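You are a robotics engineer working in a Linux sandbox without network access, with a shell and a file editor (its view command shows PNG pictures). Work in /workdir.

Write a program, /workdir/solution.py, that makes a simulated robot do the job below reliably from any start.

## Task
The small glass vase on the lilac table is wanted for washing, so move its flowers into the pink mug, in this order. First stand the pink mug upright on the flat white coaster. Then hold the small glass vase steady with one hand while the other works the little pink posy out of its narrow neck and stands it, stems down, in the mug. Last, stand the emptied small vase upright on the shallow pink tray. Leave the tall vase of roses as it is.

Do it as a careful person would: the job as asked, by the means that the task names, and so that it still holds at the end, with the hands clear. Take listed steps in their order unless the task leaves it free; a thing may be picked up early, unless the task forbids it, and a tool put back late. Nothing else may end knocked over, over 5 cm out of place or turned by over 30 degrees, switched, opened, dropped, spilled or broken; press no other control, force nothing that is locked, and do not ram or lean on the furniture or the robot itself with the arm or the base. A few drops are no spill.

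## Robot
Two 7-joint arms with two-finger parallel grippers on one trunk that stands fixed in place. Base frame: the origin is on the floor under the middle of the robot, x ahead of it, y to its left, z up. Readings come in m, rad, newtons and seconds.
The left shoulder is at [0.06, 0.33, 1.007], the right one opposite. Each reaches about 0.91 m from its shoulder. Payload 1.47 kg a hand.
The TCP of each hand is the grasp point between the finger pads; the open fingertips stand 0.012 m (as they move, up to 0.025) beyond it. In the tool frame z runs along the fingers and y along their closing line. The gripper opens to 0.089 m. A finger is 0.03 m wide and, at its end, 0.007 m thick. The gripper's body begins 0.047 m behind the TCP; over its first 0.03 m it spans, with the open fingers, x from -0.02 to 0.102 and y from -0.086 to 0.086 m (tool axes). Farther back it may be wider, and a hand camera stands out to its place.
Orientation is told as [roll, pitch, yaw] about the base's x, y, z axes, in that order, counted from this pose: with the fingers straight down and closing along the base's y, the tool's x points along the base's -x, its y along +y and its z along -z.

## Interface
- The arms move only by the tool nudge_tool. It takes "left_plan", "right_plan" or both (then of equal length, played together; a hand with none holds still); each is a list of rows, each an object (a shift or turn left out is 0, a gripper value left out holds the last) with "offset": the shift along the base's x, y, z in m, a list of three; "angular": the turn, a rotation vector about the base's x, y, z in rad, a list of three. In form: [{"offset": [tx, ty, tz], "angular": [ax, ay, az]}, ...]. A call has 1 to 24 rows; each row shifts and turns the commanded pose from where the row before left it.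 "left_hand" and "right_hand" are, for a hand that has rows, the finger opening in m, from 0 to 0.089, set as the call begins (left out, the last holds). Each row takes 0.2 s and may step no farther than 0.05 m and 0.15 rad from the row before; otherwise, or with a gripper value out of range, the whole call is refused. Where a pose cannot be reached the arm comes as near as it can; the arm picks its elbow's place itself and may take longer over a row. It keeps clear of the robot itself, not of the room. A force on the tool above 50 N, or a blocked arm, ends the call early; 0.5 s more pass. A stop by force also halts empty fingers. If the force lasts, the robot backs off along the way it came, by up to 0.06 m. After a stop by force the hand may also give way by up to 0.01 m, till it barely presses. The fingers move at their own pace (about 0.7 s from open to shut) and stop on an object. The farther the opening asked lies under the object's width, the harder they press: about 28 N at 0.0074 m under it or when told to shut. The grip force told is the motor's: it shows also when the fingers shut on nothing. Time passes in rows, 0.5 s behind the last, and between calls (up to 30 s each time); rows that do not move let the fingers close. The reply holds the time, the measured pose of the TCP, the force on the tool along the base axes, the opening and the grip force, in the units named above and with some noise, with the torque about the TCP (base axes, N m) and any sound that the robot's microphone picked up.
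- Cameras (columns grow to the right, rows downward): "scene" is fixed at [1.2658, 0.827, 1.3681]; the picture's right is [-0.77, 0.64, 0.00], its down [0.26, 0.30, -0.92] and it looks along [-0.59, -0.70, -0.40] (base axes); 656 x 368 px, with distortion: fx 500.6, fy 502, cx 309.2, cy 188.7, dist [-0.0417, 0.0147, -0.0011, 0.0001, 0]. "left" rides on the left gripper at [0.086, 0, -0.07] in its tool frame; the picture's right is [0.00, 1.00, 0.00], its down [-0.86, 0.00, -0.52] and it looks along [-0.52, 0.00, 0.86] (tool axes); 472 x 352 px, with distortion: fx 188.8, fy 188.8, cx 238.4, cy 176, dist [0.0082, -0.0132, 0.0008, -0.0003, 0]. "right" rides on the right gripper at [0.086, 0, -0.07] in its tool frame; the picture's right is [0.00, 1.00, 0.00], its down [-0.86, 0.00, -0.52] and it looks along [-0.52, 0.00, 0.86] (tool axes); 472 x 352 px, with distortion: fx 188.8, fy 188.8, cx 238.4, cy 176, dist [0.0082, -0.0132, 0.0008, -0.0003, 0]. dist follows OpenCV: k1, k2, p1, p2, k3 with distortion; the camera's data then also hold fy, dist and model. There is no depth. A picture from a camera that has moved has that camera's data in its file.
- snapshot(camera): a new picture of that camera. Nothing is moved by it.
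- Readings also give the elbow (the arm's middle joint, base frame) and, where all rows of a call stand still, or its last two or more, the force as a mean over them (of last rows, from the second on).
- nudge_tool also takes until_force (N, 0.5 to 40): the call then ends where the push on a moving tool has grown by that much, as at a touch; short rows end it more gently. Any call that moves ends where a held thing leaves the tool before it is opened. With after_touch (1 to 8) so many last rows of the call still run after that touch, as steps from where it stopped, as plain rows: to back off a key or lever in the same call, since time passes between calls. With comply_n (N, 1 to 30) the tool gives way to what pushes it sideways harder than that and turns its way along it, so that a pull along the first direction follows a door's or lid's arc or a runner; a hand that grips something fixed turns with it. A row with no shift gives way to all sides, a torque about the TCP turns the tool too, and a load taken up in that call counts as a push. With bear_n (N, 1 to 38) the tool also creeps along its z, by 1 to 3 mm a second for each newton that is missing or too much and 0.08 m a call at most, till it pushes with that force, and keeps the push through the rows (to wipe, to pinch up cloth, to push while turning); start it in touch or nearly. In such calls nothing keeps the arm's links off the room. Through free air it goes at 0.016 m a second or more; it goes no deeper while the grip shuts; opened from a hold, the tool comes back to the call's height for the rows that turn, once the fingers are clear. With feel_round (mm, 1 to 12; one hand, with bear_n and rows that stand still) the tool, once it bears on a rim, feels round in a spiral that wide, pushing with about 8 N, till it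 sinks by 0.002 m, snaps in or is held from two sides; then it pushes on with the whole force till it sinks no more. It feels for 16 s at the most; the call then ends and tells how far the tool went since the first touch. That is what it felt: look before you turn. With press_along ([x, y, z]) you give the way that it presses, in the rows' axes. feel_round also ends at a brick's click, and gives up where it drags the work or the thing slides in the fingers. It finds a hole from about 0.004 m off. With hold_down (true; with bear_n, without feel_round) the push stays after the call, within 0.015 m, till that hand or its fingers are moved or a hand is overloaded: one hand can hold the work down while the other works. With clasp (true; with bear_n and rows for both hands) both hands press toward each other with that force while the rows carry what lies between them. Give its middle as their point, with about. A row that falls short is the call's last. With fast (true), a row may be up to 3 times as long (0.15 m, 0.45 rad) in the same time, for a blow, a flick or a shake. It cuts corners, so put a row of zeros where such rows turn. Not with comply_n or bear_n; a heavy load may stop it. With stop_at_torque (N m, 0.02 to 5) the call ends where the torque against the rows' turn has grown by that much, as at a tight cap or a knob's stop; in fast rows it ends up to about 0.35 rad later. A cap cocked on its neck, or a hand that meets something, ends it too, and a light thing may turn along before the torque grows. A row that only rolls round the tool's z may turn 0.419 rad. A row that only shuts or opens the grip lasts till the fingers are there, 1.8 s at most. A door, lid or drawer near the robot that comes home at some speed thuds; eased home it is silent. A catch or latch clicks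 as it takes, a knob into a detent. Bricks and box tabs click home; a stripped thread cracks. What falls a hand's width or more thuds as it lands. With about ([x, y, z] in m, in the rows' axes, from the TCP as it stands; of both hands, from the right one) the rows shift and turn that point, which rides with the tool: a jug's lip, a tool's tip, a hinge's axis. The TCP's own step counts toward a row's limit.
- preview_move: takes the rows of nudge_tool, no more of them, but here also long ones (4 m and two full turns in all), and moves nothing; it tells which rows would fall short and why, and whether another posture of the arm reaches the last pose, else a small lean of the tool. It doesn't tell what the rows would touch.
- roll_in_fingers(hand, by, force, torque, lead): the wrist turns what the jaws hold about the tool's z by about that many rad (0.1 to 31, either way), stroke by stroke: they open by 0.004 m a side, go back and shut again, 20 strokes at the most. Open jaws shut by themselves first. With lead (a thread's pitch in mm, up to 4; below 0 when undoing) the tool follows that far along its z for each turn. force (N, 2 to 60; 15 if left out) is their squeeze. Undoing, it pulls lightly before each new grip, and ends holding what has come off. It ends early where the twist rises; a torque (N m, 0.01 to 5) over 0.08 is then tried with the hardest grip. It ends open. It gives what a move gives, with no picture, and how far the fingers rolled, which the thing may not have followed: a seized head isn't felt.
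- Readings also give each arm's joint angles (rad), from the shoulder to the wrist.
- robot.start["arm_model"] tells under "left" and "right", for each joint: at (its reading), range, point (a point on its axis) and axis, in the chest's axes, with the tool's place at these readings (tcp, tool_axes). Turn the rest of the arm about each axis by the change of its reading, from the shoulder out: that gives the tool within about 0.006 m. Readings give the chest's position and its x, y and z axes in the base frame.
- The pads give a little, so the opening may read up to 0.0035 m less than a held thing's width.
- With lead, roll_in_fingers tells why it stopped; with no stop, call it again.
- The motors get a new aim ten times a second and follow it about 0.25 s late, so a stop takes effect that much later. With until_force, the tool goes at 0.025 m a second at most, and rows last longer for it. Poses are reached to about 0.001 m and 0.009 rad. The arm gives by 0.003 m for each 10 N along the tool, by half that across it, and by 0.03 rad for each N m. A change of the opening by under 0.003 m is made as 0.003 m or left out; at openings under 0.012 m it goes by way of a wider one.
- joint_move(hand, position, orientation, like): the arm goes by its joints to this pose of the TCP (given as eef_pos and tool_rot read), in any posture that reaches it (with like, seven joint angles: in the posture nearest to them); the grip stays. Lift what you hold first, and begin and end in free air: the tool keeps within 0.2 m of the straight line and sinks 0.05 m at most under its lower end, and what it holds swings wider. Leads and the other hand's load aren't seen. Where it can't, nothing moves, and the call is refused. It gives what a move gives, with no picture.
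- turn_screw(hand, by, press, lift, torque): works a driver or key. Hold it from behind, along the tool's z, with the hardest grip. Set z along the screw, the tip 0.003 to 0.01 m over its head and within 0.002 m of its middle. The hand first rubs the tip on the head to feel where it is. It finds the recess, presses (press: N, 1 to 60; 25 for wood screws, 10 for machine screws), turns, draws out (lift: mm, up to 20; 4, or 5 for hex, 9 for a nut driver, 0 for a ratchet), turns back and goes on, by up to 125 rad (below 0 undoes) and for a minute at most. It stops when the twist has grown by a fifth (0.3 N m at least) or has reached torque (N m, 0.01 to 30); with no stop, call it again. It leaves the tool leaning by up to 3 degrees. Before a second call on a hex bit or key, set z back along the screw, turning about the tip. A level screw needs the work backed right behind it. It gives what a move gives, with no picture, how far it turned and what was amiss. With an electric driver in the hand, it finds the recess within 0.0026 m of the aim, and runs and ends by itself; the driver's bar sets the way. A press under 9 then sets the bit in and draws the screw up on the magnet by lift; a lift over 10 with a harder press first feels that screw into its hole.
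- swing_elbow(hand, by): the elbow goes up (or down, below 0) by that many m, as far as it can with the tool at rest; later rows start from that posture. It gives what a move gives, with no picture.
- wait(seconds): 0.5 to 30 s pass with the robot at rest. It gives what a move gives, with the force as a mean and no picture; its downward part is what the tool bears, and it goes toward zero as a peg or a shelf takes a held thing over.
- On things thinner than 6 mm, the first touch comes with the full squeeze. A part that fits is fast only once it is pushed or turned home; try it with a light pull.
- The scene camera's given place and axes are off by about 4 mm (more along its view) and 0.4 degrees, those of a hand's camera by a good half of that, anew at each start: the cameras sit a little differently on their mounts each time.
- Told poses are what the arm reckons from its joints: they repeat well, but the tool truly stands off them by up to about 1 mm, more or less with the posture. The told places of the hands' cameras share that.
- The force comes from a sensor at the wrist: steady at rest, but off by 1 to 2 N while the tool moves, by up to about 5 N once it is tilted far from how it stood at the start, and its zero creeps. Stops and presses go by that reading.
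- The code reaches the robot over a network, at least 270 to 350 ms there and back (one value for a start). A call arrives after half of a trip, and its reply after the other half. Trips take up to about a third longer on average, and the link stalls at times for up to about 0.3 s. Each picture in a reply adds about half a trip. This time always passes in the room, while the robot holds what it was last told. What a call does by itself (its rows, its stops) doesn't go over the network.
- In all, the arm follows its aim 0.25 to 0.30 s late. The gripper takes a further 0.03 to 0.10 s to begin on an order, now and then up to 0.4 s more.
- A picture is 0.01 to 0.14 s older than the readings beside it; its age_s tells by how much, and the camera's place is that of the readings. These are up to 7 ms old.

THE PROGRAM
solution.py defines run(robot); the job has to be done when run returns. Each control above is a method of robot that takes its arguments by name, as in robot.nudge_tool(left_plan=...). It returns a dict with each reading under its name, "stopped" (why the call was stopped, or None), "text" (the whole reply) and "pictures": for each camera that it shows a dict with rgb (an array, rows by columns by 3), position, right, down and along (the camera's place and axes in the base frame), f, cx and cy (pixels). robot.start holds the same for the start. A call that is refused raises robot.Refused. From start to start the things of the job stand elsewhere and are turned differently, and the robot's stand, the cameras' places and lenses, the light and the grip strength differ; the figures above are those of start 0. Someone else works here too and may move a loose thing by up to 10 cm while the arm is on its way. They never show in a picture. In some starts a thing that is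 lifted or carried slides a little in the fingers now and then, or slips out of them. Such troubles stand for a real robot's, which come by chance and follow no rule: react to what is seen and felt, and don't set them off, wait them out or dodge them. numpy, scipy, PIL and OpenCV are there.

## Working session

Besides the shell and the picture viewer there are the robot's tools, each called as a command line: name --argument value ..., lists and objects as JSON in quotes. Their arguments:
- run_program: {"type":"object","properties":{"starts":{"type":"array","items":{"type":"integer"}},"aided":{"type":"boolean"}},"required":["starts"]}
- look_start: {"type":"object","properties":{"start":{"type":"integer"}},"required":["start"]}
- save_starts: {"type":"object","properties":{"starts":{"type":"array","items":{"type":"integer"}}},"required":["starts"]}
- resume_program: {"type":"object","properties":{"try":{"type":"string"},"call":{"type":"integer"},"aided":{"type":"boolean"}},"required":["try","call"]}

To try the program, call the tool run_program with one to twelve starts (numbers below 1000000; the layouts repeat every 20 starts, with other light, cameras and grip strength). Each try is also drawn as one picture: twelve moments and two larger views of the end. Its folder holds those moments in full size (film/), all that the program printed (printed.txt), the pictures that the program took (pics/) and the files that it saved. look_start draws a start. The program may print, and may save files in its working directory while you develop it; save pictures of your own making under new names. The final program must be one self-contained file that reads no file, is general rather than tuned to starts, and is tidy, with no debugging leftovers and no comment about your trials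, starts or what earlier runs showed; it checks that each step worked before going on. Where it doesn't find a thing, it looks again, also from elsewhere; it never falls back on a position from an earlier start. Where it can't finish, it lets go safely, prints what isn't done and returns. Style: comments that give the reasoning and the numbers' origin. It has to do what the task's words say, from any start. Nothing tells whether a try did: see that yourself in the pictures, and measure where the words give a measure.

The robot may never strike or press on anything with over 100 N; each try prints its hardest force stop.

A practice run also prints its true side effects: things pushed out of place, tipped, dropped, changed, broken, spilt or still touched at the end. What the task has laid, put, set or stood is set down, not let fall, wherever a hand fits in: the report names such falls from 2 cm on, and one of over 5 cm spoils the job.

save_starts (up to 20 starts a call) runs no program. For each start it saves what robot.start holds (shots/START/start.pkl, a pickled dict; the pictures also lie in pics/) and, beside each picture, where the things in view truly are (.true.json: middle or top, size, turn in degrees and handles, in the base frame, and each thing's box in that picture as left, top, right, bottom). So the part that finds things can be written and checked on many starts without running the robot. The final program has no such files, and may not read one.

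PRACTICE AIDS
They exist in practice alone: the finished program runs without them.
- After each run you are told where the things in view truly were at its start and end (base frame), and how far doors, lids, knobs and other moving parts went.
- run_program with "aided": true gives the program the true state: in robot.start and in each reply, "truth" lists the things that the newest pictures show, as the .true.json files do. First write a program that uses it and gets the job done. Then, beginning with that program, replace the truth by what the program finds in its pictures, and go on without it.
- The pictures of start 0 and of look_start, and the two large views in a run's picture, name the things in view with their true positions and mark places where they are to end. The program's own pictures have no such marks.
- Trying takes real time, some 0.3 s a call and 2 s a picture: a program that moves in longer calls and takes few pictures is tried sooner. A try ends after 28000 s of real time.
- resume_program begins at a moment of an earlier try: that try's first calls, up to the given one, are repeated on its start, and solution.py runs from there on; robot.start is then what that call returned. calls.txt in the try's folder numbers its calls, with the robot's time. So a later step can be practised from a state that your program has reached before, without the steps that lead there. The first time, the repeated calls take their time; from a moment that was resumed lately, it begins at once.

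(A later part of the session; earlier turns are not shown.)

```bash
cd /workdir/dev; ls; wc -l src/*; cat src/a_head.py src/b_geom.py
```

```text
build.py
cam.py
carve.py
col.py
creep.py
data.py
dbg.py
drift.py
drift_test.py
e1.py
e2.py
e3.py
e4.py
e5.py
e6.py
e7.py
e8.py
e9.py
ed.py
elb.py
explib.py
grid.py
grid2.py
headtest.py
inhand.py
j6.py
key.sh
kin.py
mont.py
mugtest.py
mugtest2.py
palign.py
pdbg.py
pinchstat.py
pkey.py
plantest.py
posy.npy
posylooks.pkl
pshow.py
ptest.py
ptrack.py
reach.py
regress.py
rel.py
relstat.py
showlook.py
src
src_bak1
src_bak2
src_bak3
traytest.py
v.png
x_exp_030.py
x_exp_031.py
x_exp_032.py
x_exp_034.py
   77 src/a_head.py
  204 src/b_geom.py
  253 src/c_plan.py
  134 src/d_arms.py
  334 src/e_eyes.py
   21 src/e_stub.py
  411 src/f_job.py
   10 src/x_exp.py
   87 src/y_log.py
 1531 total
"""Move the posy from the small glass vase into the pink mug, and the vase onto the tray.

1. The right hand stands the mug on the coaster, its handle facing away from the hand.
2. The left hand holds the vase on the table; the right hand takes the stems between the
   vase's lip and the flower heads, draws them out and stands them in the mug.
3. The left hand stands the empty vase on the tray.

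Both hands need a clear, level run-up to the vase.  Where there is none, or where the flowers
are in the mug's way, the vase is first carried a little aside.

Every step is a loop of look, plan, act and look again, so a thing that somebody has moved or
that has slipped from the fingers is simply found anew.

A hand's pose is [x, y, z, yaw, pitch]: its fingers point along yaw, dip by pitch and close
level, and its camera is on top.  A thing's place is [x, y, z, turn].  Units: m, rad, N.
"""
from contextlib import suppress
from itertools import chain, product

import cv2
import numpy as np
from scipy.spatial.distance import cdist
from scipy.spatial.transform import Rotation

deg = np.radians

# Sizes, measured in camera pictures rectified to scale.
TABLE = 0.761                        # top of the runner; the bare table is 1 mm lower
MUG_RADIUS, MUG_HEIGHT = 0.039, 0.095
HANDLE_REACH = 0.077                 # from the mug's axis
COASTER_HALF, COASTER_HEIGHT = 0.0475, 0.004
TRAY_HALF, TRAY_HEIGHT, TRAY_FLOOR = (0.070, 0.055), 0.015, 0.003
VASE_RADIUS, VASE_HEIGHT = 0.029, 0.068
HEADS_RADIUS, HEADS_HALF_HEIGHT = 0.055, 0.028
HEADS_ABOVE_FOOT = 0.114             # middle of the flower heads over the foot of the vase
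POSY_LEAN = 0.028                    # the heads' shift when the posy leans its 20 degrees

# The robot, from its description and its arm model.
OPEN = 0.089
FINGER_HALF_WIDTH = 0.015
SHOULDER = {"left": np.array([0.06, 0.33, 1.007]), "right": np.array([0.06, -0.33, 1.007])}
UPPER_ARM, FOREARM = 0.2976, 0.3511
WRIST_BEHIND, WRIST_ASIDE = 0.247, 0.076     # the wrist's centre, from the TCP
INWARD = {"left": -1, "right": 1}            # the sign of a yaw toward the robot's middle
OTHER = {"left": "right", "right": "left"}

# At rest the hands wait high up at their own sides, where each camera sees the whole work area.
HOME = {side: np.array([0.43, -0.27 * s, 1.04, deg(32) * s, deg(36)]) for side, s in INWARD.items()}
# Other places to look from: down onto the table's middle, from its sides, and out to its sides.
LOOKOUTS = [{side: np.array([x, -y * s, 1.05, deg(yaw) * s, deg(pitch)]) for side, s in INWARD.items()}
            for x, y, yaw, pitch in ((0.6, 0.15, 20, 65), (0.58, 0.38, 60, 45), (0.47, 0.3, 0, 55))]
HOME_POSTURE = [-0.1, -0.4, 0.2, 2.3, 0.7, 0.7, -0.9]    # elbow up, wrist in mid-range
FLY = 1.0        # at this height the lowest part of a hand is 4 cm above the flowers
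RUN_UP = 0.085   # a grip is approached along the fingers from here, just clear of the thing

# Grips: the TCP's height over the thing's foot, and how far it stops short of the thing's axis.
GRIP = {
    "mug": (MUG_HEIGHT - 0.014, 0.003),    # from above, with just the pads under the rim
    "wall": (0.06, 0.008),                 # the mug from the side, under its flowers
    "vase": (0.045, 0.012),                # as low as the box under the gripper allows
    # The finger's lower edge just over the vase's lip, and the fingers' ends beyond the stems.
    "stems": (VASE_HEIGHT + FINGER_HALF_WIDTH + 0.002, -0.015)}
THING = {"mug": "mug", "wall": "mug", "vase": "vase", "stems": "vase"}    # what each grip is aimed at
WIDTH = {"mug": 2 * MUG_RADIUS, "wall": 2 * MUG_RADIUS, "vase": 2 * VASE_RADIUS}
# An empty thing is lifted a centimetre higher than it can slide in the fingers.  If it slips, it
# leaves them, which stops the arm at once, and is not dragged into other things unnoticed.  With
# flowers in it, it could topple in that fall, so it stays low and goes around everything.
LIFT = {"mug": 0.038, "vase": 0.036, "with posy": 0.015}
HOLD_PITCH = deg(7)
STEMS_OPENING = 0.062    # lets in the fan of stems, yet passes under most of the heads
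HANDS_APART = deg(104)   # from this angle on the two grippers' knuckles miss each other


class Trouble(Exception):
    """Something did not go as planned; the step starts over with a new look."""


# ---------------------------------------------------------------------------------------------
# Geometry: the arms as balls, the things as rounded upright prisms
# ---------------------------------------------------------------------------------------------

def unit(v):
    return v / np.maximum(np.linalg.norm(v, axis=-1, keepdims=True), 1e-9)


def dot(a, b):
    return np.sum(a * b, axis=-1, keepdims=True)


def wrap(angle):
    return (angle + np.pi) % (2 * np.pi) - np.pi


def stack(*parts):
    return np.stack(np.broadcast_arrays(*parts), axis=-1).astype(float)


def apart(a, b):
    """Level distance between places."""
    return np.hypot(a[..., 0] - b[..., 0], a[..., 1] - b[..., 1])


def axes(pose):
    """The tool's x (camera side), y (closing line) and z (fingers) as rows."""
    cy, sy = np.cos(pose[..., 3]), np.sin(pose[..., 3])
    cp, sp = np.cos(pose[..., 4]), np.sin(pose[..., 4])
    return np.stack([stack(cy * sp, sy * sp, cp), stack(sy, -cy, 0), stack(cy * cp, sy * cp, -sp)], -2)


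def shifted(pose, ahead=0.0, up=0.0, right=0.0):
    """The pose moved level along its yaw, straight up, and along its closing line."""
    c, s = np.cos(pose[..., 3]), np.sin(pose[..., 3])
    return pose + stack(ahead * c + right * s, ahead * s - right * c, up, 0, 0)


def aloft(pose):
    """The pose raised clear of the flowers.  A level hand hangs lower under its TCP than a steep one."""
    height = FLY - 0.04 * np.minimum(1, pose[..., 4] / deg(45))
    return shifted(pose, up=np.maximum(0, height - pose[..., 2]))


def run_up(name, grip):
    """The two poses by which a hand comes to its grip, and leaves it again."""
    if THING[name] == "mug":     # along the fingers
        return [shifted(grip, ahead=-d * np.cos(grip[..., 4]), up=d * np.sin(grip[..., 4])) for d in (RUN_UP, 0.04)]
    if name == "vase":           # with the box under the gripper above the tray's rim, then straight down
        return [shifted(grip, ahead=-RUN_UP + 0.005, up=0.025), shifted(grip, up=0.018)]
    return [shifted(grip, ahead=-RUN_UP - 0.01, up=-0.003), shifted(grip, up=-0.003)]    # low, under the heads


def grip_pose(name, place, yaw, pitch):
    height, short = GRIP[name]
    return shifted(stack(place[..., 0], place[..., 1], place[..., 2] + height, yaw, pitch), ahead=-short)


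def bearing(side, place):
    """The direction from an arm's shoulder to a place."""
    return np.arctan2(place[..., 1] - SHOULDER[side][1], place[..., 0] - SHOULDER[side][0])


def between(waypoints, n):
    """n poses along each straight leg; the leg's steps become the first axis."""
    return np.concatenate([np.linspace(a, b, n) for a, b in zip(waypoints, waypoints[1:])])


def hand_balls(opening):
    """[x, y, z, radius] in the tool's frame, traced from pictures of the gripper."""
    tip = 0.012 + 0.0125 * (1 - (opening / OPEN) ** 3)       # the fingers swing forward as they shut
    half = [(x, opening / 2 + 0.006, tip - back, 0.007)       # finger
            for x in (-0.009, 0.009) for back in (0.006, 0.02, 0.035)]
    half += [(0, opening / 2 + 0.022, tip - 0.056, 0.014),    # finger's pivot
             (0, 0.056 + 0.2 * opening, -0.062, 0.013),       # knuckle
             (0, 0.034, -0.068, 0.022), (0, 0.012, -0.07, 0.024),                  # palm
             (0, 0.022, -0.1, 0.033), (0, 0.012, -0.135, 0.039),                   # body
             (-0.051, 0.014, -0.084, 0.004), (-0.051, 0.014, -0.111, 0.004)]       # box underneath
    middle = [(0.092, 0, -0.079, 0.018), (0.06, 0, -0.103, 0.01), (-0.038, 0, -0.097, 0.017),
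              (0, 0, -0.18, 0.041), (0, 0, -0.215, 0.041), (0, 0, -0.25, 0.043)]   # camera, wrist
    return np.array(half + [(x, -y, z, r) for x, y, z, r in half] + middle)


def spare_reach(side, pose):
    """How much farther the wrist could go from the shoulder, at best."""
    fingers = axes(pose)[..., 2, :]
    flange = pose[..., :3] - WRIST_BEHIND * fingers - SHOULDER[side]
    along = dot(flange, fingers)
    across = np.linalg.norm(flange - along * fingers, axis=-1)
    return UPPER_ARM + FOREARM - np.hypot(along[..., 0], across - WRIST_ASIDE)


def elbow_and_wrist(side, pose):
    """Where an elbow-up arm has them.  The wrist stands off the tool's axis on the side that the
    forearm comes from, so the two are found by iteration."""
    shoulder, fingers = SHOULDER[side], axes(pose)[..., 2, :]
    flange = pose[..., :3] - WRIST_BEHIND * fingers
    wrist = flange
    for _ in range(5):
        span = np.clip(np.linalg.norm(wrist - shoulder, axis=-1, keepdims=True), 0.1, UPPER_ARM + FOREARM)
        line = unit(wrist - shoulder)
        out = (UPPER_ARM ** 2 - FOREARM ** 2 + span ** 2) / (2 * span)
        rise = np.sqrt(np.maximum(UPPER_ARM ** 2 - out ** 2, 0))
        elbow = shoulder + out * line + rise * unit([0, 0, 1] - line[..., 2:] * line)
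        forearm = unit(wrist - elbow) - [0, 0, 0.2]          # its roll axis dips by 12 degrees more
        wrist = (wrist + flange - WRIST_ASIDE * unit(forearm - dot(forearm, fingers) * fingers)) / 2
    return elbow, wrist


def with_radius(points, radius):
    return np.concatenate([points, np.broadcast_to(np.reshape(radius, (-1, 1)), points.shape[:-1] + (1,))], -1)


def arm_balls(side, pose, opening):
    """[x, y, z, radius] of the hand, the wrist and the forearm, in the base frame."""
    hand = hand_balls(opening)
    elbow, wrist = elbow_and_wrist(side, pose)
    forearm = np.stack([wrist + t * (elbow - wrist) for t in np.linspace(0, 1, 6)], -2)
    return np.concatenate([with_radius(pose[..., None, :3] + hand[:, :3] @ axes(pose), hand[:, 3]),
                           with_radius(forearm, 0.058)], -2)


def rings(*levels):
    """Small balls that outline a round thing; each level is (radius, height)."""
    turns = np.linspace(0, 2 * np.pi, 12, endpoint=False)
    return np.concatenate([stack((r - 0.004) * np.cos(turns), (r - 0.004) * np.sin(turns), z, 0.004)
                           for r, z in levels])


def outline(name, with_posy=False):
    """Balls of a thing that is carried, in its own frame (origin at its foot, handle along x)."""
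    if name == "mug":
        handle = [(0.058, 0, 0.08, 0.007), (0.07, 0, 0.055, 0.007), (0.058, 0, 0.03, 0.007)]
        return np.concatenate([rings(*[(MUG_RADIUS, z) for z in (0.004, 0.035, 0.065, 0.091)]), handle])
    heads = [(HEADS_RADIUS + POSY_LEAN, 0.085), (HEADS_RADIUS + POSY_LEAN, 0.12)] if with_posy else []
    return rings((VASE_RADIUS, 0.004), (VASE_RADIUS, 0.035), (VASE_RADIUS, 0.064), *heads)


def posy_holder(things):
    """The name of what the flowers stand in, or None."""
    name = min(("vase", "mug"), key=lambda name: apart(things["heads"], things[name]))
    standing = things["heads"][2] > TABLE + MUG_HEIGHT
    # In the wide mug they can lean until the heads hang over the rim.
    reach = MUG_RADIUS + 0.04 if name == "mug" else HEADS_RADIUS
    return name if standing and apart(things["heads"], things[name]) < reach else None


def placed(balls, place):
    """Balls given in a thing's own frame, brought to the base frame."""
    c, s = np.cos(place[..., 3:4]), np.sin(place[..., 3:4])
    x, y, z, r = balls.T
    return stack(place[..., 0:1] + c * x - s * y, place[..., 1:2] + s * x + c * y, place[..., 2:3] + z, r)


def carried(name, pose, turn=0.0):
    """The place of a thing in the hand; turn is its direction relative to the hand's yaw."""
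    height, short = GRIP[name]
    centre = shifted(pose, ahead=short, up=-height)
    return stack(centre[..., 0], centre[..., 1], centre[..., 2], pose[..., 3] + turn)


def solids(things, without=()):
    """Each thing as prisms (x, y, turn, half length, half width, rounding, bottom, top)."""
    found = {}
    for name, (x, y, z, turn) in things.items():
        if name == "mug":
            middle, half = (HANDLE_REACH + MUG_RADIUS) / 2, (HANDLE_REACH - MUG_RADIUS) / 2
            found["mug"] = (x, y, 0, 0, 0, MUG_RADIUS, z, z + MUG_HEIGHT)
            found["handle"] = (x + middle * np.cos(turn), y + middle * np.sin(turn), turn,
                               half - 0.007, 0, 0.007, z + 0.02, z + MUG_HEIGHT - 0.008)
        elif name == "coaster":
            found[name] = (x, y, turn, COASTER_HALF, COASTER_HALF, 0, z, z + COASTER_HEIGHT)
        elif name == "tray":
            found[name] = (x, y, turn, *TRAY_HALF, 0, z, z + TRAY_HEIGHT)
        elif name == "vase":
            found[name] = (x, y, 0, 0, 0, VASE_RADIUS, z, z + VASE_HEIGHT)
        elif name == "heads":
            found[name] = (x, y, 0, 0, 0, HEADS_RADIUS, z - HEADS_HALF_HEIGHT, z + HEADS_HALF_HEIGHT)
    return {name: prism for name, prism in found.items() if name not in without}


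def gap(balls, prisms, other_balls=None):
    """The least distance from a set of balls to the things and to another set of balls.

    The grips' heights already keep the hands off the table, and the coaster is little more than
    table.  A millimetre is safe there, so these gaps count five-fold."""
    x, y, z, r = np.moveaxis(balls, -1, 0)
    least = 5 * (z - r - TABLE + 0.001) + 0.005
    for name, (px, py, turn, half_x, half_y, rounding, bottom, top) in prisms.items():
        c, s = np.cos(turn), np.sin(turn)
        out_x = np.abs(c * (x - px) + s * (y - py)) - half_x
        out_y = np.abs(c * (y - py) - s * (x - px)) - half_y
        level = np.maximum(np.hypot(np.maximum(out_x, 0), np.maximum(out_y, 0)) - rounding, 0)
        upward = np.maximum(np.maximum(bottom - z, z - top), 0) * (2 if name == "tray" else 1)
        if name == "coaster":
            least = np.minimum(least, np.hypot(level, 5 * np.maximum(z - r - top, 0)))
        else:
            least = np.minimum(least, np.hypot(level, upward) - r)
    if other_balls is not None:
        distance = cdist(balls[..., :3].reshape(-1, 3), other_balls[:, :3]) - other_balls[:, 3]
        least = np.minimum(least, distance.min(1).reshape(r.shape) - r)
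    return least.min(-1)
```

```bash
cd /workdir/dev; cat src/f_job.py | head -420
```

```text
# ---------------------------------------------------------------------------------------------
# The job
# ---------------------------------------------------------------------------------------------

MOVED = 0.02         # a thing that is found this far from where it was needs a new plan
SQUEEZE = 0.008      # the fingers are asked this far under a thing's width: the full grip
MUG_BALANCE = 0.011  # the mug is set this far off the coaster's middle, to make up for its handle
POSY_SPRING = 0.012  # the fan of stems slides this far off the fingers' ends as they open
STRAYED = 0.03       # how far the coaster may creep: the 5 cm allowed, less the cameras' error
ATTEMPTS = 12        # the longest job has five moves; the rest are for mishaps
WORDS = {"heads": "the posy", "mug": "the pink mug", "vase": "the small vase", "tray": "the tray",
         "coaster": "the coaster"}


def on_coaster(things):
    return things["coaster"] + [0, 0, COASTER_HEIGHT, 0]


def on_tray(things):
    return things["tray"] + [0, 0, TRAY_FLOOR, 0]


def toward_handle(place, turn, distance):
    return place + [distance * np.cos(turn), distance * np.sin(turn), 0, 0]


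def mug_is_placed(things):
    """Within 15 mm of the middle, the mug's foot is wholly on the coaster."""
    mug = things["mug"]
    return bool(apart(toward_handle(mug, mug[3], MUG_BALANCE * 0.7), things["coaster"]) < 0.015)


def vase_is_placed(things):
    """The tray's floor leaves the vase 2 cm of play across."""
    return bool(apart(things["vase"], things["tray"]) < 0.02)


class Job:
    def __init__(self, robot):
        self.arms = Arms(robot)
        self.eyes = Eyes(self.arms)
        self.things = {}
        self.unseen = set()
        self.at_grip = {}      # side: the name of the grip that it has run up to and not yet left
        self.held = {}         # side: the name of the grip that it has shut
        self.turn = {}         # side: the turn of what it holds, from its own yaw
        self.way_back = {}     # side: the poses that lead back to where it took that
        self.stacked = False   # whether the mug stands on the coaster
        self.seat = None       # where it first stood on it
        self.made_room = False
        self.looked_at = 0.0

    # ----- Keeping track of the things -----

    def follow_hands(self):
        """What a hand holds moves with it, and so does what stands in or under that."""
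        things = self.things
        for side, name in self.held.items():
            pose = self.arms.pose(side)
            if name == "stems":
                things["heads"] = shifted(pose, ahead=STEMS_AHEAD, up=HEADS_ABOVE_FOOT - GRIP[name][0])[:4]
                continue
            thing, place = THING[name], carried(name, pose, self.turn[side])
            riders = ["heads"] * (posy_holder(things) == thing) + ["coaster"] * (thing == "mug" and self.stacked)
            for rider in riders:
                things[rider] = things[rider] + (place - things[thing]) * [1, 1, 0, 0]
            things[thing] = place

    def look(self):
        self.follow_hands()
        in_hand = {"heads" if name == "stems" else THING[name] for name in self.held.values()}
        found = self.eyes.look(self.things, in_hand, self.stacked)
        self.unseen, self.looked_at = set(NAMES) - set(found), self.arms.readings["clock"]
        self.things = {**self.things, **found}
        return self.things

    def survey(self):
        """Look from home.  What does not show is sought all over the table from other places."""
        for side in (side for side in HOME if side not in self.held):
            self.arms.go_home(side)
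        self.look()
        if self.unseen:
            self.withdraw()
            for lookout in (*LOOKOUTS, HOME):
                for side in HOME:
                    self.arms.fly(side, lookout[side])
                self.things = {name: place for name, place in self.things.items() if name not in self.unseen}
                self.look()
                if not self.unseen:
                    break
            self.withdraw()
        if not self.unseen:
            self.note_seat()

    def note_seat(self):
        self.stacked = mug_is_placed(self.things)
        if self.stacked and self.seat is None:
            self.seat = self.things["mug"]

    def open_steps(self):
        """What is left to do, in words, and the methods that may come next."""
        if self.unseen:
            return [f"no camera shows {WORDS[name]}" for name in sorted(self.unseen)], []
        things, holder = self.things, posy_holder(self.things)
        steps = [(self.stacked, "the pink mug is not on the coaster", self.move_mug),
                 (holder == "mug", "the posy is not in the mug", holder and self.move_posy),
                 (vase_is_placed(things), "the small vase is not on the tray", self.move_vase)]
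        undone = [complaint for done, complaint, _ in steps if not done]
        remedies = [remedy for done, _, remedy in steps if not done and remedy][:1]
        if self.stacked and apart(things["mug"], self.seat) > STRAYED:
            undone.append("the coaster has crept from its place")
            remedies.append(self.slide_coaster_back)
        return undone, remedies

    # ----- What one hand does with one thing -----

    def other_balls(self, side):
        if self.held.get(OTHER[side]) == "mug":
            return steadying_balls(self.arms.pose("right"))
        return self.arms.balls(OTHER[side])

    def find_way(self, name, moves, goal, sides=("right", "left"), things=None):
        """The first of these hands that is free and has a way from the grip of that name to goal, as
        planned by moves and confirmed by the robot's own preview, and that way; or None."""
        for side in (side for side in sides if side not in self.held):
            for way in moves(side, things or self.things, goal, self.other_balls(side)):
                if self.arms.can_follow(side, whole_route(name, way)):
                    return side, way
        return None

    def approach(self, side, name, grip, opening):
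        """Come down behind the grip.  From above, and again at the start of the run-up, the hand
        looks whether all is still as planned, and corrects its aim."""
        thing = THING[name]
        for high in (True, False):
            before, was = run_up(name, grip)[0], self.things[thing]
            if high:
                self.arms.fly(side, aloft(before), opening)
                if grip[4] < deg(20) and self.arms.wrist_hangs(side):
                    raise Trouble(f"the {side} wrist would touch the table")
                if name == "stems":      # the other hand has the vase, so one look will do
                    continue
            else:
                self.arms.move(side, [before], STEADY, opening)
            now = self.look()[thing]
            if thing in self.unseen or apart(now, was) > MOVED or abs(wrap(now[3] - was[3])) > deg(25):
                raise Trouble(f"the {thing} is not as it was")
            grip = np.array([*grip_pose(name, now, grip[3], grip[4])[:2], *grip[2:]])
            if room_at(side, name, grip, opening, surroundings(self.things, thing)) < TIGHT / 3:
                raise Trouble(f"something is in the {side} hand's way")
        self.at_grip[side] = name
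        return grip

    def take(self, side, name, grip):
        grip = self.approach(side, name, grip, OPEN)
        if name == "vase":
            self.arms.move(side, [*run_up(name, grip), grip], CAREFUL)
        else:
            self.arms.move(side, run_up(name, grip), CAREFUL)
            self.arms.straddle(side, grip)
        if abs(self.arms.fingers(side, WIDTH[name] - SQUEEZE) - WIDTH[name]) > 0.005:
            raise Trouble(f"the {side} hand did not get hold of the {THING[name]}")
        self.held[side], self.way_back[side] = name, []
        self.turn[side] = self.things[THING[name]][3] - grip[3]
        return self.arms.pose(side)

    def carry(self, side, waypoints, step):
        """Move with a load.  The robot stops where that gives in the fingers.  If they have gone on to
        the opening that was asked of them it has slipped out; else it has only settled."""
        name = self.held[side]
        for _ in range(3):
            way = [self.arms.pose(side), *waypoints]
            stopped = self.arms.send(side, subdivided(way, step))
            self.follow_hands()
            leg = np.argmin(np.linalg.norm(between(way, 10) - self.arms.pose(side), axis=1)) // 10
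            self.way_back[side][:0], waypoints = way[leg::-1], waypoints[leg:]
            if self.arms.opening(side) < (0.004 if name == "stems" else WIDTH[name] - SQUEEZE + 0.002):
                del self.held[side]
                if name != "stems" and posy_holder(self.things) != THING[name]:
                    del self.at_grip[side]     # no flowers hang over the fingers: straight up is safest
                raise Trouble(f"the {name} slipped from the {side} hand")
            if "left the tool" not in str(stopped):
                break
        self.arms.check_arrival(side, waypoints[-1], stopped)

    def set_down(self, side, release):
        """Lower the load by touch, since it may have slid in the fingers."""
        if apart(self.arms.pose(side), release) > 0.002:
            self.carry(side, [shifted(release, up=self.arms.pose(side)[2] - release[2])], CAREFUL)
        self.arms.lower_until_touch(side, shifted(release, up=-0.004))
        self.follow_hands()

    def let_go(self, side):
        """Open the hand and back it off the way it came."""
        self.follow_hands()
        if self.arms.opening(side) < OPEN - 0.003:
            self.arms.fingers(side, OPEN)
        self.held.pop(side, None)
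        if side in self.at_grip:
            name, pose = self.at_grip.pop(side), self.arms.pose(side)
            # If its load has slid, the hand is high already; any higher, it would catch the flowers.
            slid = max(0, pose[2] - TABLE - GRIP[name][0] - 0.005) * (name != "stems")
            way = run_up(name, shifted(pose, up=-slid))[::-1]
            self.arms.move(side, [shifted(point, up=max(0, pose[2] - point[2])) for point in way], CAREFUL)

    def leave(self, side):
        self.let_go(side)
        self.arms.go_home(side)

    def deliver(self, side, moves, goal_of, way):
        """Carry what the hand holds to its goal.  Over the goal it looks once more."""
        name = self.held[side]
        goal = goal_of(self.things)
        for _ in range(4):
            self.carry(side, way[1:-1], STEADY if name == "mug" else GENTLE)
            goal, planned = goal_of(self.look()), goal
            if apart(goal, planned) < MOVED:
                if goal_of is on_coaster:      # the mug rocks least with its weight over the coaster's middle
                    goal = toward_handle(goal, self.things["mug"][3], -MUG_BALANCE)
                self.set_down(side, grip_pose(name, goal, way[-1][3], way[-1][4]))
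                if goal_of is on_coaster:
                    self.note_seat()
                    if (side, name) == ("right", "mug"):
                        return self.steady_mug()
                return self.leave(side)
            way = next(moves(side, self.things, goal, self.other_balls(side), self.arms.pose(side)), None)
            if way is None:
                break
        raise Trouble(f"there is no way to the {THING[name]}'s place")

    def steady_mug(self):
        """A free mug may rock on the light coaster, so that the two creep over the cloth until the posy
        is in.  To keep that time short, the hand stays until the other one has the vase.  It lets go
        and grips anew, so that the coaster bears all the weight and the mug won't drop by a hair later."""
        for opening in (OPEN, WIDTH["mug"] - SQUEEZE):
            self.arms.fingers("right", opening)
        self.way_back["right"] = []

    def transfer(self, name, moves, goal_of, side, way):
        grip = self.take(side, name, way[0])
        self.stacked &= THING[name] != "mug"
        self.deliver(side, moves, goal_of, [grip, shifted(grip, up=way[1][2] - grip[2]), *way[2:]])

    def bring(self, name, moves, goal_of, sides):
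        found = self.find_way(name, moves, goal_of(self.things), sides)
        if not found:
            raise Trouble(f"no hand can bring the {THING[name]} to its place")
        self.transfer(name, moves, goal_of, *found)

    def withdraw(self):
        """Put back what the hands hold, and bring them home, whatever else fails on the way."""
        for side in ("right", "left"):
            with suppress(Trouble):
                if side in self.held and self.way_back[side]:
                    *way, grip = self.way_back[side]
                    if way:
                        self.arms.move(side, way, GENTLE)
                    self.set_down(side, grip)
            with suppress(Trouble):
                self.leave(side)

    # ----- The steps -----

    def put_vase_aside(self, spots):
        """Tells whether a hand could take it to one of these spots."""
        for spot in spots:
            found = self.find_way("vase", vase_moves, spot, ("left", "right"))
            if found:
                self.transfer("vase", vase_moves, lambda things: spot, *found)
                return True
        return False

    def move_mug(self):
        """The right hand brings the mug, after a turn on the spot if it cannot get behind the handle; the
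        left is the last resort.  The vase is put aside first if it is in the way, or if the hands
        would have no room at it afterwards."""
        things, mug = self.things, self.things["mug"]
        if posy_holder(things) == "mug":
            return self.bring("wall", wall_moves, on_coaster, ("right", "left"))
        bare = {name: place for name, place in things.items() if name not in ("vase", "heads")}
        turn_first = [(lambda things: mug, ("right", "left"))] * int(handle_off_line(mug, mug[3]) > HANDLE_ASIDE)
        for (goal_of, sides), obstacles in product([(on_coaster, ["right"]), *turn_first, (on_coaster, ["left"])],
                                                   (things, bare)):
            found = self.find_way("mug", mug_moves, goal_of(things), sides, obstacles)
            if not found:
                continue
            side, way = found
            turn = mug[3] - way[0][3]
            swept = swept_by(side, way, turn)
            # The mug is reckoned to end off its mark by as much as it may, toward the vase.
            release = way[-1] + [*1.5 * MUG_BALANCE * unit((things["vase"] - way[-1][:4])[:2]), 0, 0, 0]
            later = goal_of is on_coaster and {**things, "mug": carried("mug", release, turn)}
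            at_mug = steadying_balls(release) if side == "right" else None
            if obstacles is bare:
                if self.put_vase_aside(chain(free_spots(things, swept, later, at_mug), free_spots(things, swept))):
                    return
                continue
            if later and not self.made_room and not any(two_hand_plans(later, things["vase"], at_mug)):
                self.made_room = True
                if self.put_vase_aside(free_spots(things, swept, later, at_mug, within=0.15)):
                    return
            return self.transfer("mug", mug_moves, goal_of, side, way)
        raise Trouble("no hand can bring the mug to the coaster")

    def move_posy(self):
        """The left hand keeps its hold on the vase, and takes it on to the tray if it can."""
        things, mug = self.things, self.things["mug"]
        right_balls = self.other_balls("left")
        leaving = [*backing_off(self.arms.pose("right"))[1:], HOME["right"]] if "right" in self.held else []
        for hold, pinch, way in two_hand_plans(things, things["vase"], right_balls):
            if (self.arms.can_follow("left", whole_route("vase", [hold]))
                    and self.arms.can_follow("right", leaving + whole_route("stems", [pinch, *way]))):
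                break
        else:
            if not leaving and handle_off_line(mug, mug[3]) > 1.3 * HANDLE_ASIDE:
                return self.move_mug()
            if self.put_vase_aside(free_spots(things, right_balls, things, right_balls)):
                return
            raise Trouble("there is no spot where both hands reach the vase")
        hold = self.take("left", "vase", hold)
        self.arms.lower_until_touch("left", shifted(hold, up=-0.005))
        self.leave("right")      # by way of home, or the wrist may come to the stems upside down
        self.pull_posy_out(pinch)
        self.stand_posy_in_mug()
        things = self.look()
        if "heads" in self.unseen or posy_holder(things) != "mug":
            raise Trouble("the posy did not stay in the mug")
        if "left" in self.held:
            ways = vase_moves("left", things, on_tray(things), self.other_balls("left"), self.arms.pose("left"))
            way = next((way for way in ways if self.arms.can_follow("left", whole_route("vase", way)[3:])), None)
            if way:
                return self.deliver("left", vase_moves, on_tray, way)
            self.leave("left")

    def pull_posy_out(self, pinch):
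        pinch = self.approach("right", "stems", pinch, STEMS_OPENING)
        # The fingers come in a little low, under the heads, and rise over the vase's lip to shut.
        self.arms.move("right", [*run_up("stems", pinch), pinch], CAREFUL)
        if self.arms.fingers("right", 0.0) < 0.008:
            raise Trouble("the right hand missed the stems")
        self.held["right"], self.way_back["right"] = "stems", []
        # The posy now leans forward.  Drawn back against the vase's wall, it comes upright again.
        out = pulled_out(pinch)
        self.carry("right", [shifted(pinch, ahead=-0.029, up=0.003), shifted(out, up=-0.068), out], 0.006)

    def stand_posy_in_mug(self):
        """The flowers blind the right hand's camera, so the other two find the mug under them."""
        for _ in range(5):
            planned, then = self.things["mug"], self.looked_at
            way = next(posy_moves(self.things, self.arms.pose("right"), self.arms.balls("left")), None)
            if way:
                self.carry("right", way[1:-1], STEADY)
                shift = self.look()["mug"] - planned
            if "left" in self.held and (not way or self.eyes.in_sight["mug"] < 0.3):
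                self.leave("left")       # the vase is empty by now, so this hand can make way and look on
                self.look()
            elif not way:
                break
            elif "mug" not in self.unseen and np.hypot(*shift[:2]) < MOVED:
                # A creeping mug goes on for the 5 s or so until the posy is in.
                shift *= 1 + 5 / (self.looked_at - then)
                return self.release_posy(way[-1] + [*shift[:2], 0, 0, 0])
        raise Trouble("there is no way to the mug")

    def release_posy(self, over_rim):
        release = shifted(over_rim, ahead=-POSY_SPRING)
        above = shifted(over_rim, up=self.arms.pose("right")[2] - over_rim[2])
        self.carry("right", [above, shifted(over_rim, up=0.025), release], CAREFUL)
        for opening in (0.055, OPEN):      # in two stages, so that the stems are not flicked
            self.arms.fingers("right", opening)
        del self.held["right"]
        with suppress(Trouble):
            self.arms.straddle("right", shifted(release, up=-DUCK))
        self.leave("right")

    def move_vase(self):
        self.bring("vase", vase_moves, on_tray, ("left", "right"))

    def slide_coaster_back(self):
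        """On the cloth, mug and coaster can rock and creep away together.  Pressed down by a
        millimetre and slid slowly, the mug takes the coaster along.  It goes a centimetre
        beyond its seat, since the coaster lags a little."""
        goal = self.seat + 0.01 * unit((self.seat - self.things["mug"]) * [1, 1, 0, 0])
        found = self.find_way("wall", wall_moves, goal)
        if not found:
            raise Trouble("no hand can slide the mug back")
        side, way = found
        pressed = shifted(self.take(side, "wall", way[0]), up=-0.001)
        self.carry(side, [pressed, shifted(way[-1], up=pressed[2] - way[-1][2])], CREEP)
        self.leave(side)


def run(robot):
    job = Job(robot)
    undone, remedy, failed = ["the arms could not get to where they look from"], None, None
    for attempts_left in range(ATTEMPTS, -1, -1):
        try:
            job.survey()
            undone, remedies = job.open_steps()
            if not remedies or not attempts_left:
                break
            remedy = remedies[-1] if remedies[0] == failed else remedies[0]    # the other may clear the way
            remedy()
            failed = None
        except Trouble as trouble:
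            print(f"Starting over: {trouble}.")
            failed = remedy
            job.withdraw()
    job.withdraw()
    print(f"Not done: {'; '.join(undone)}." if undone
          else "Done: the posy stands in the mug on the coaster, and the vase on the tray.")
```

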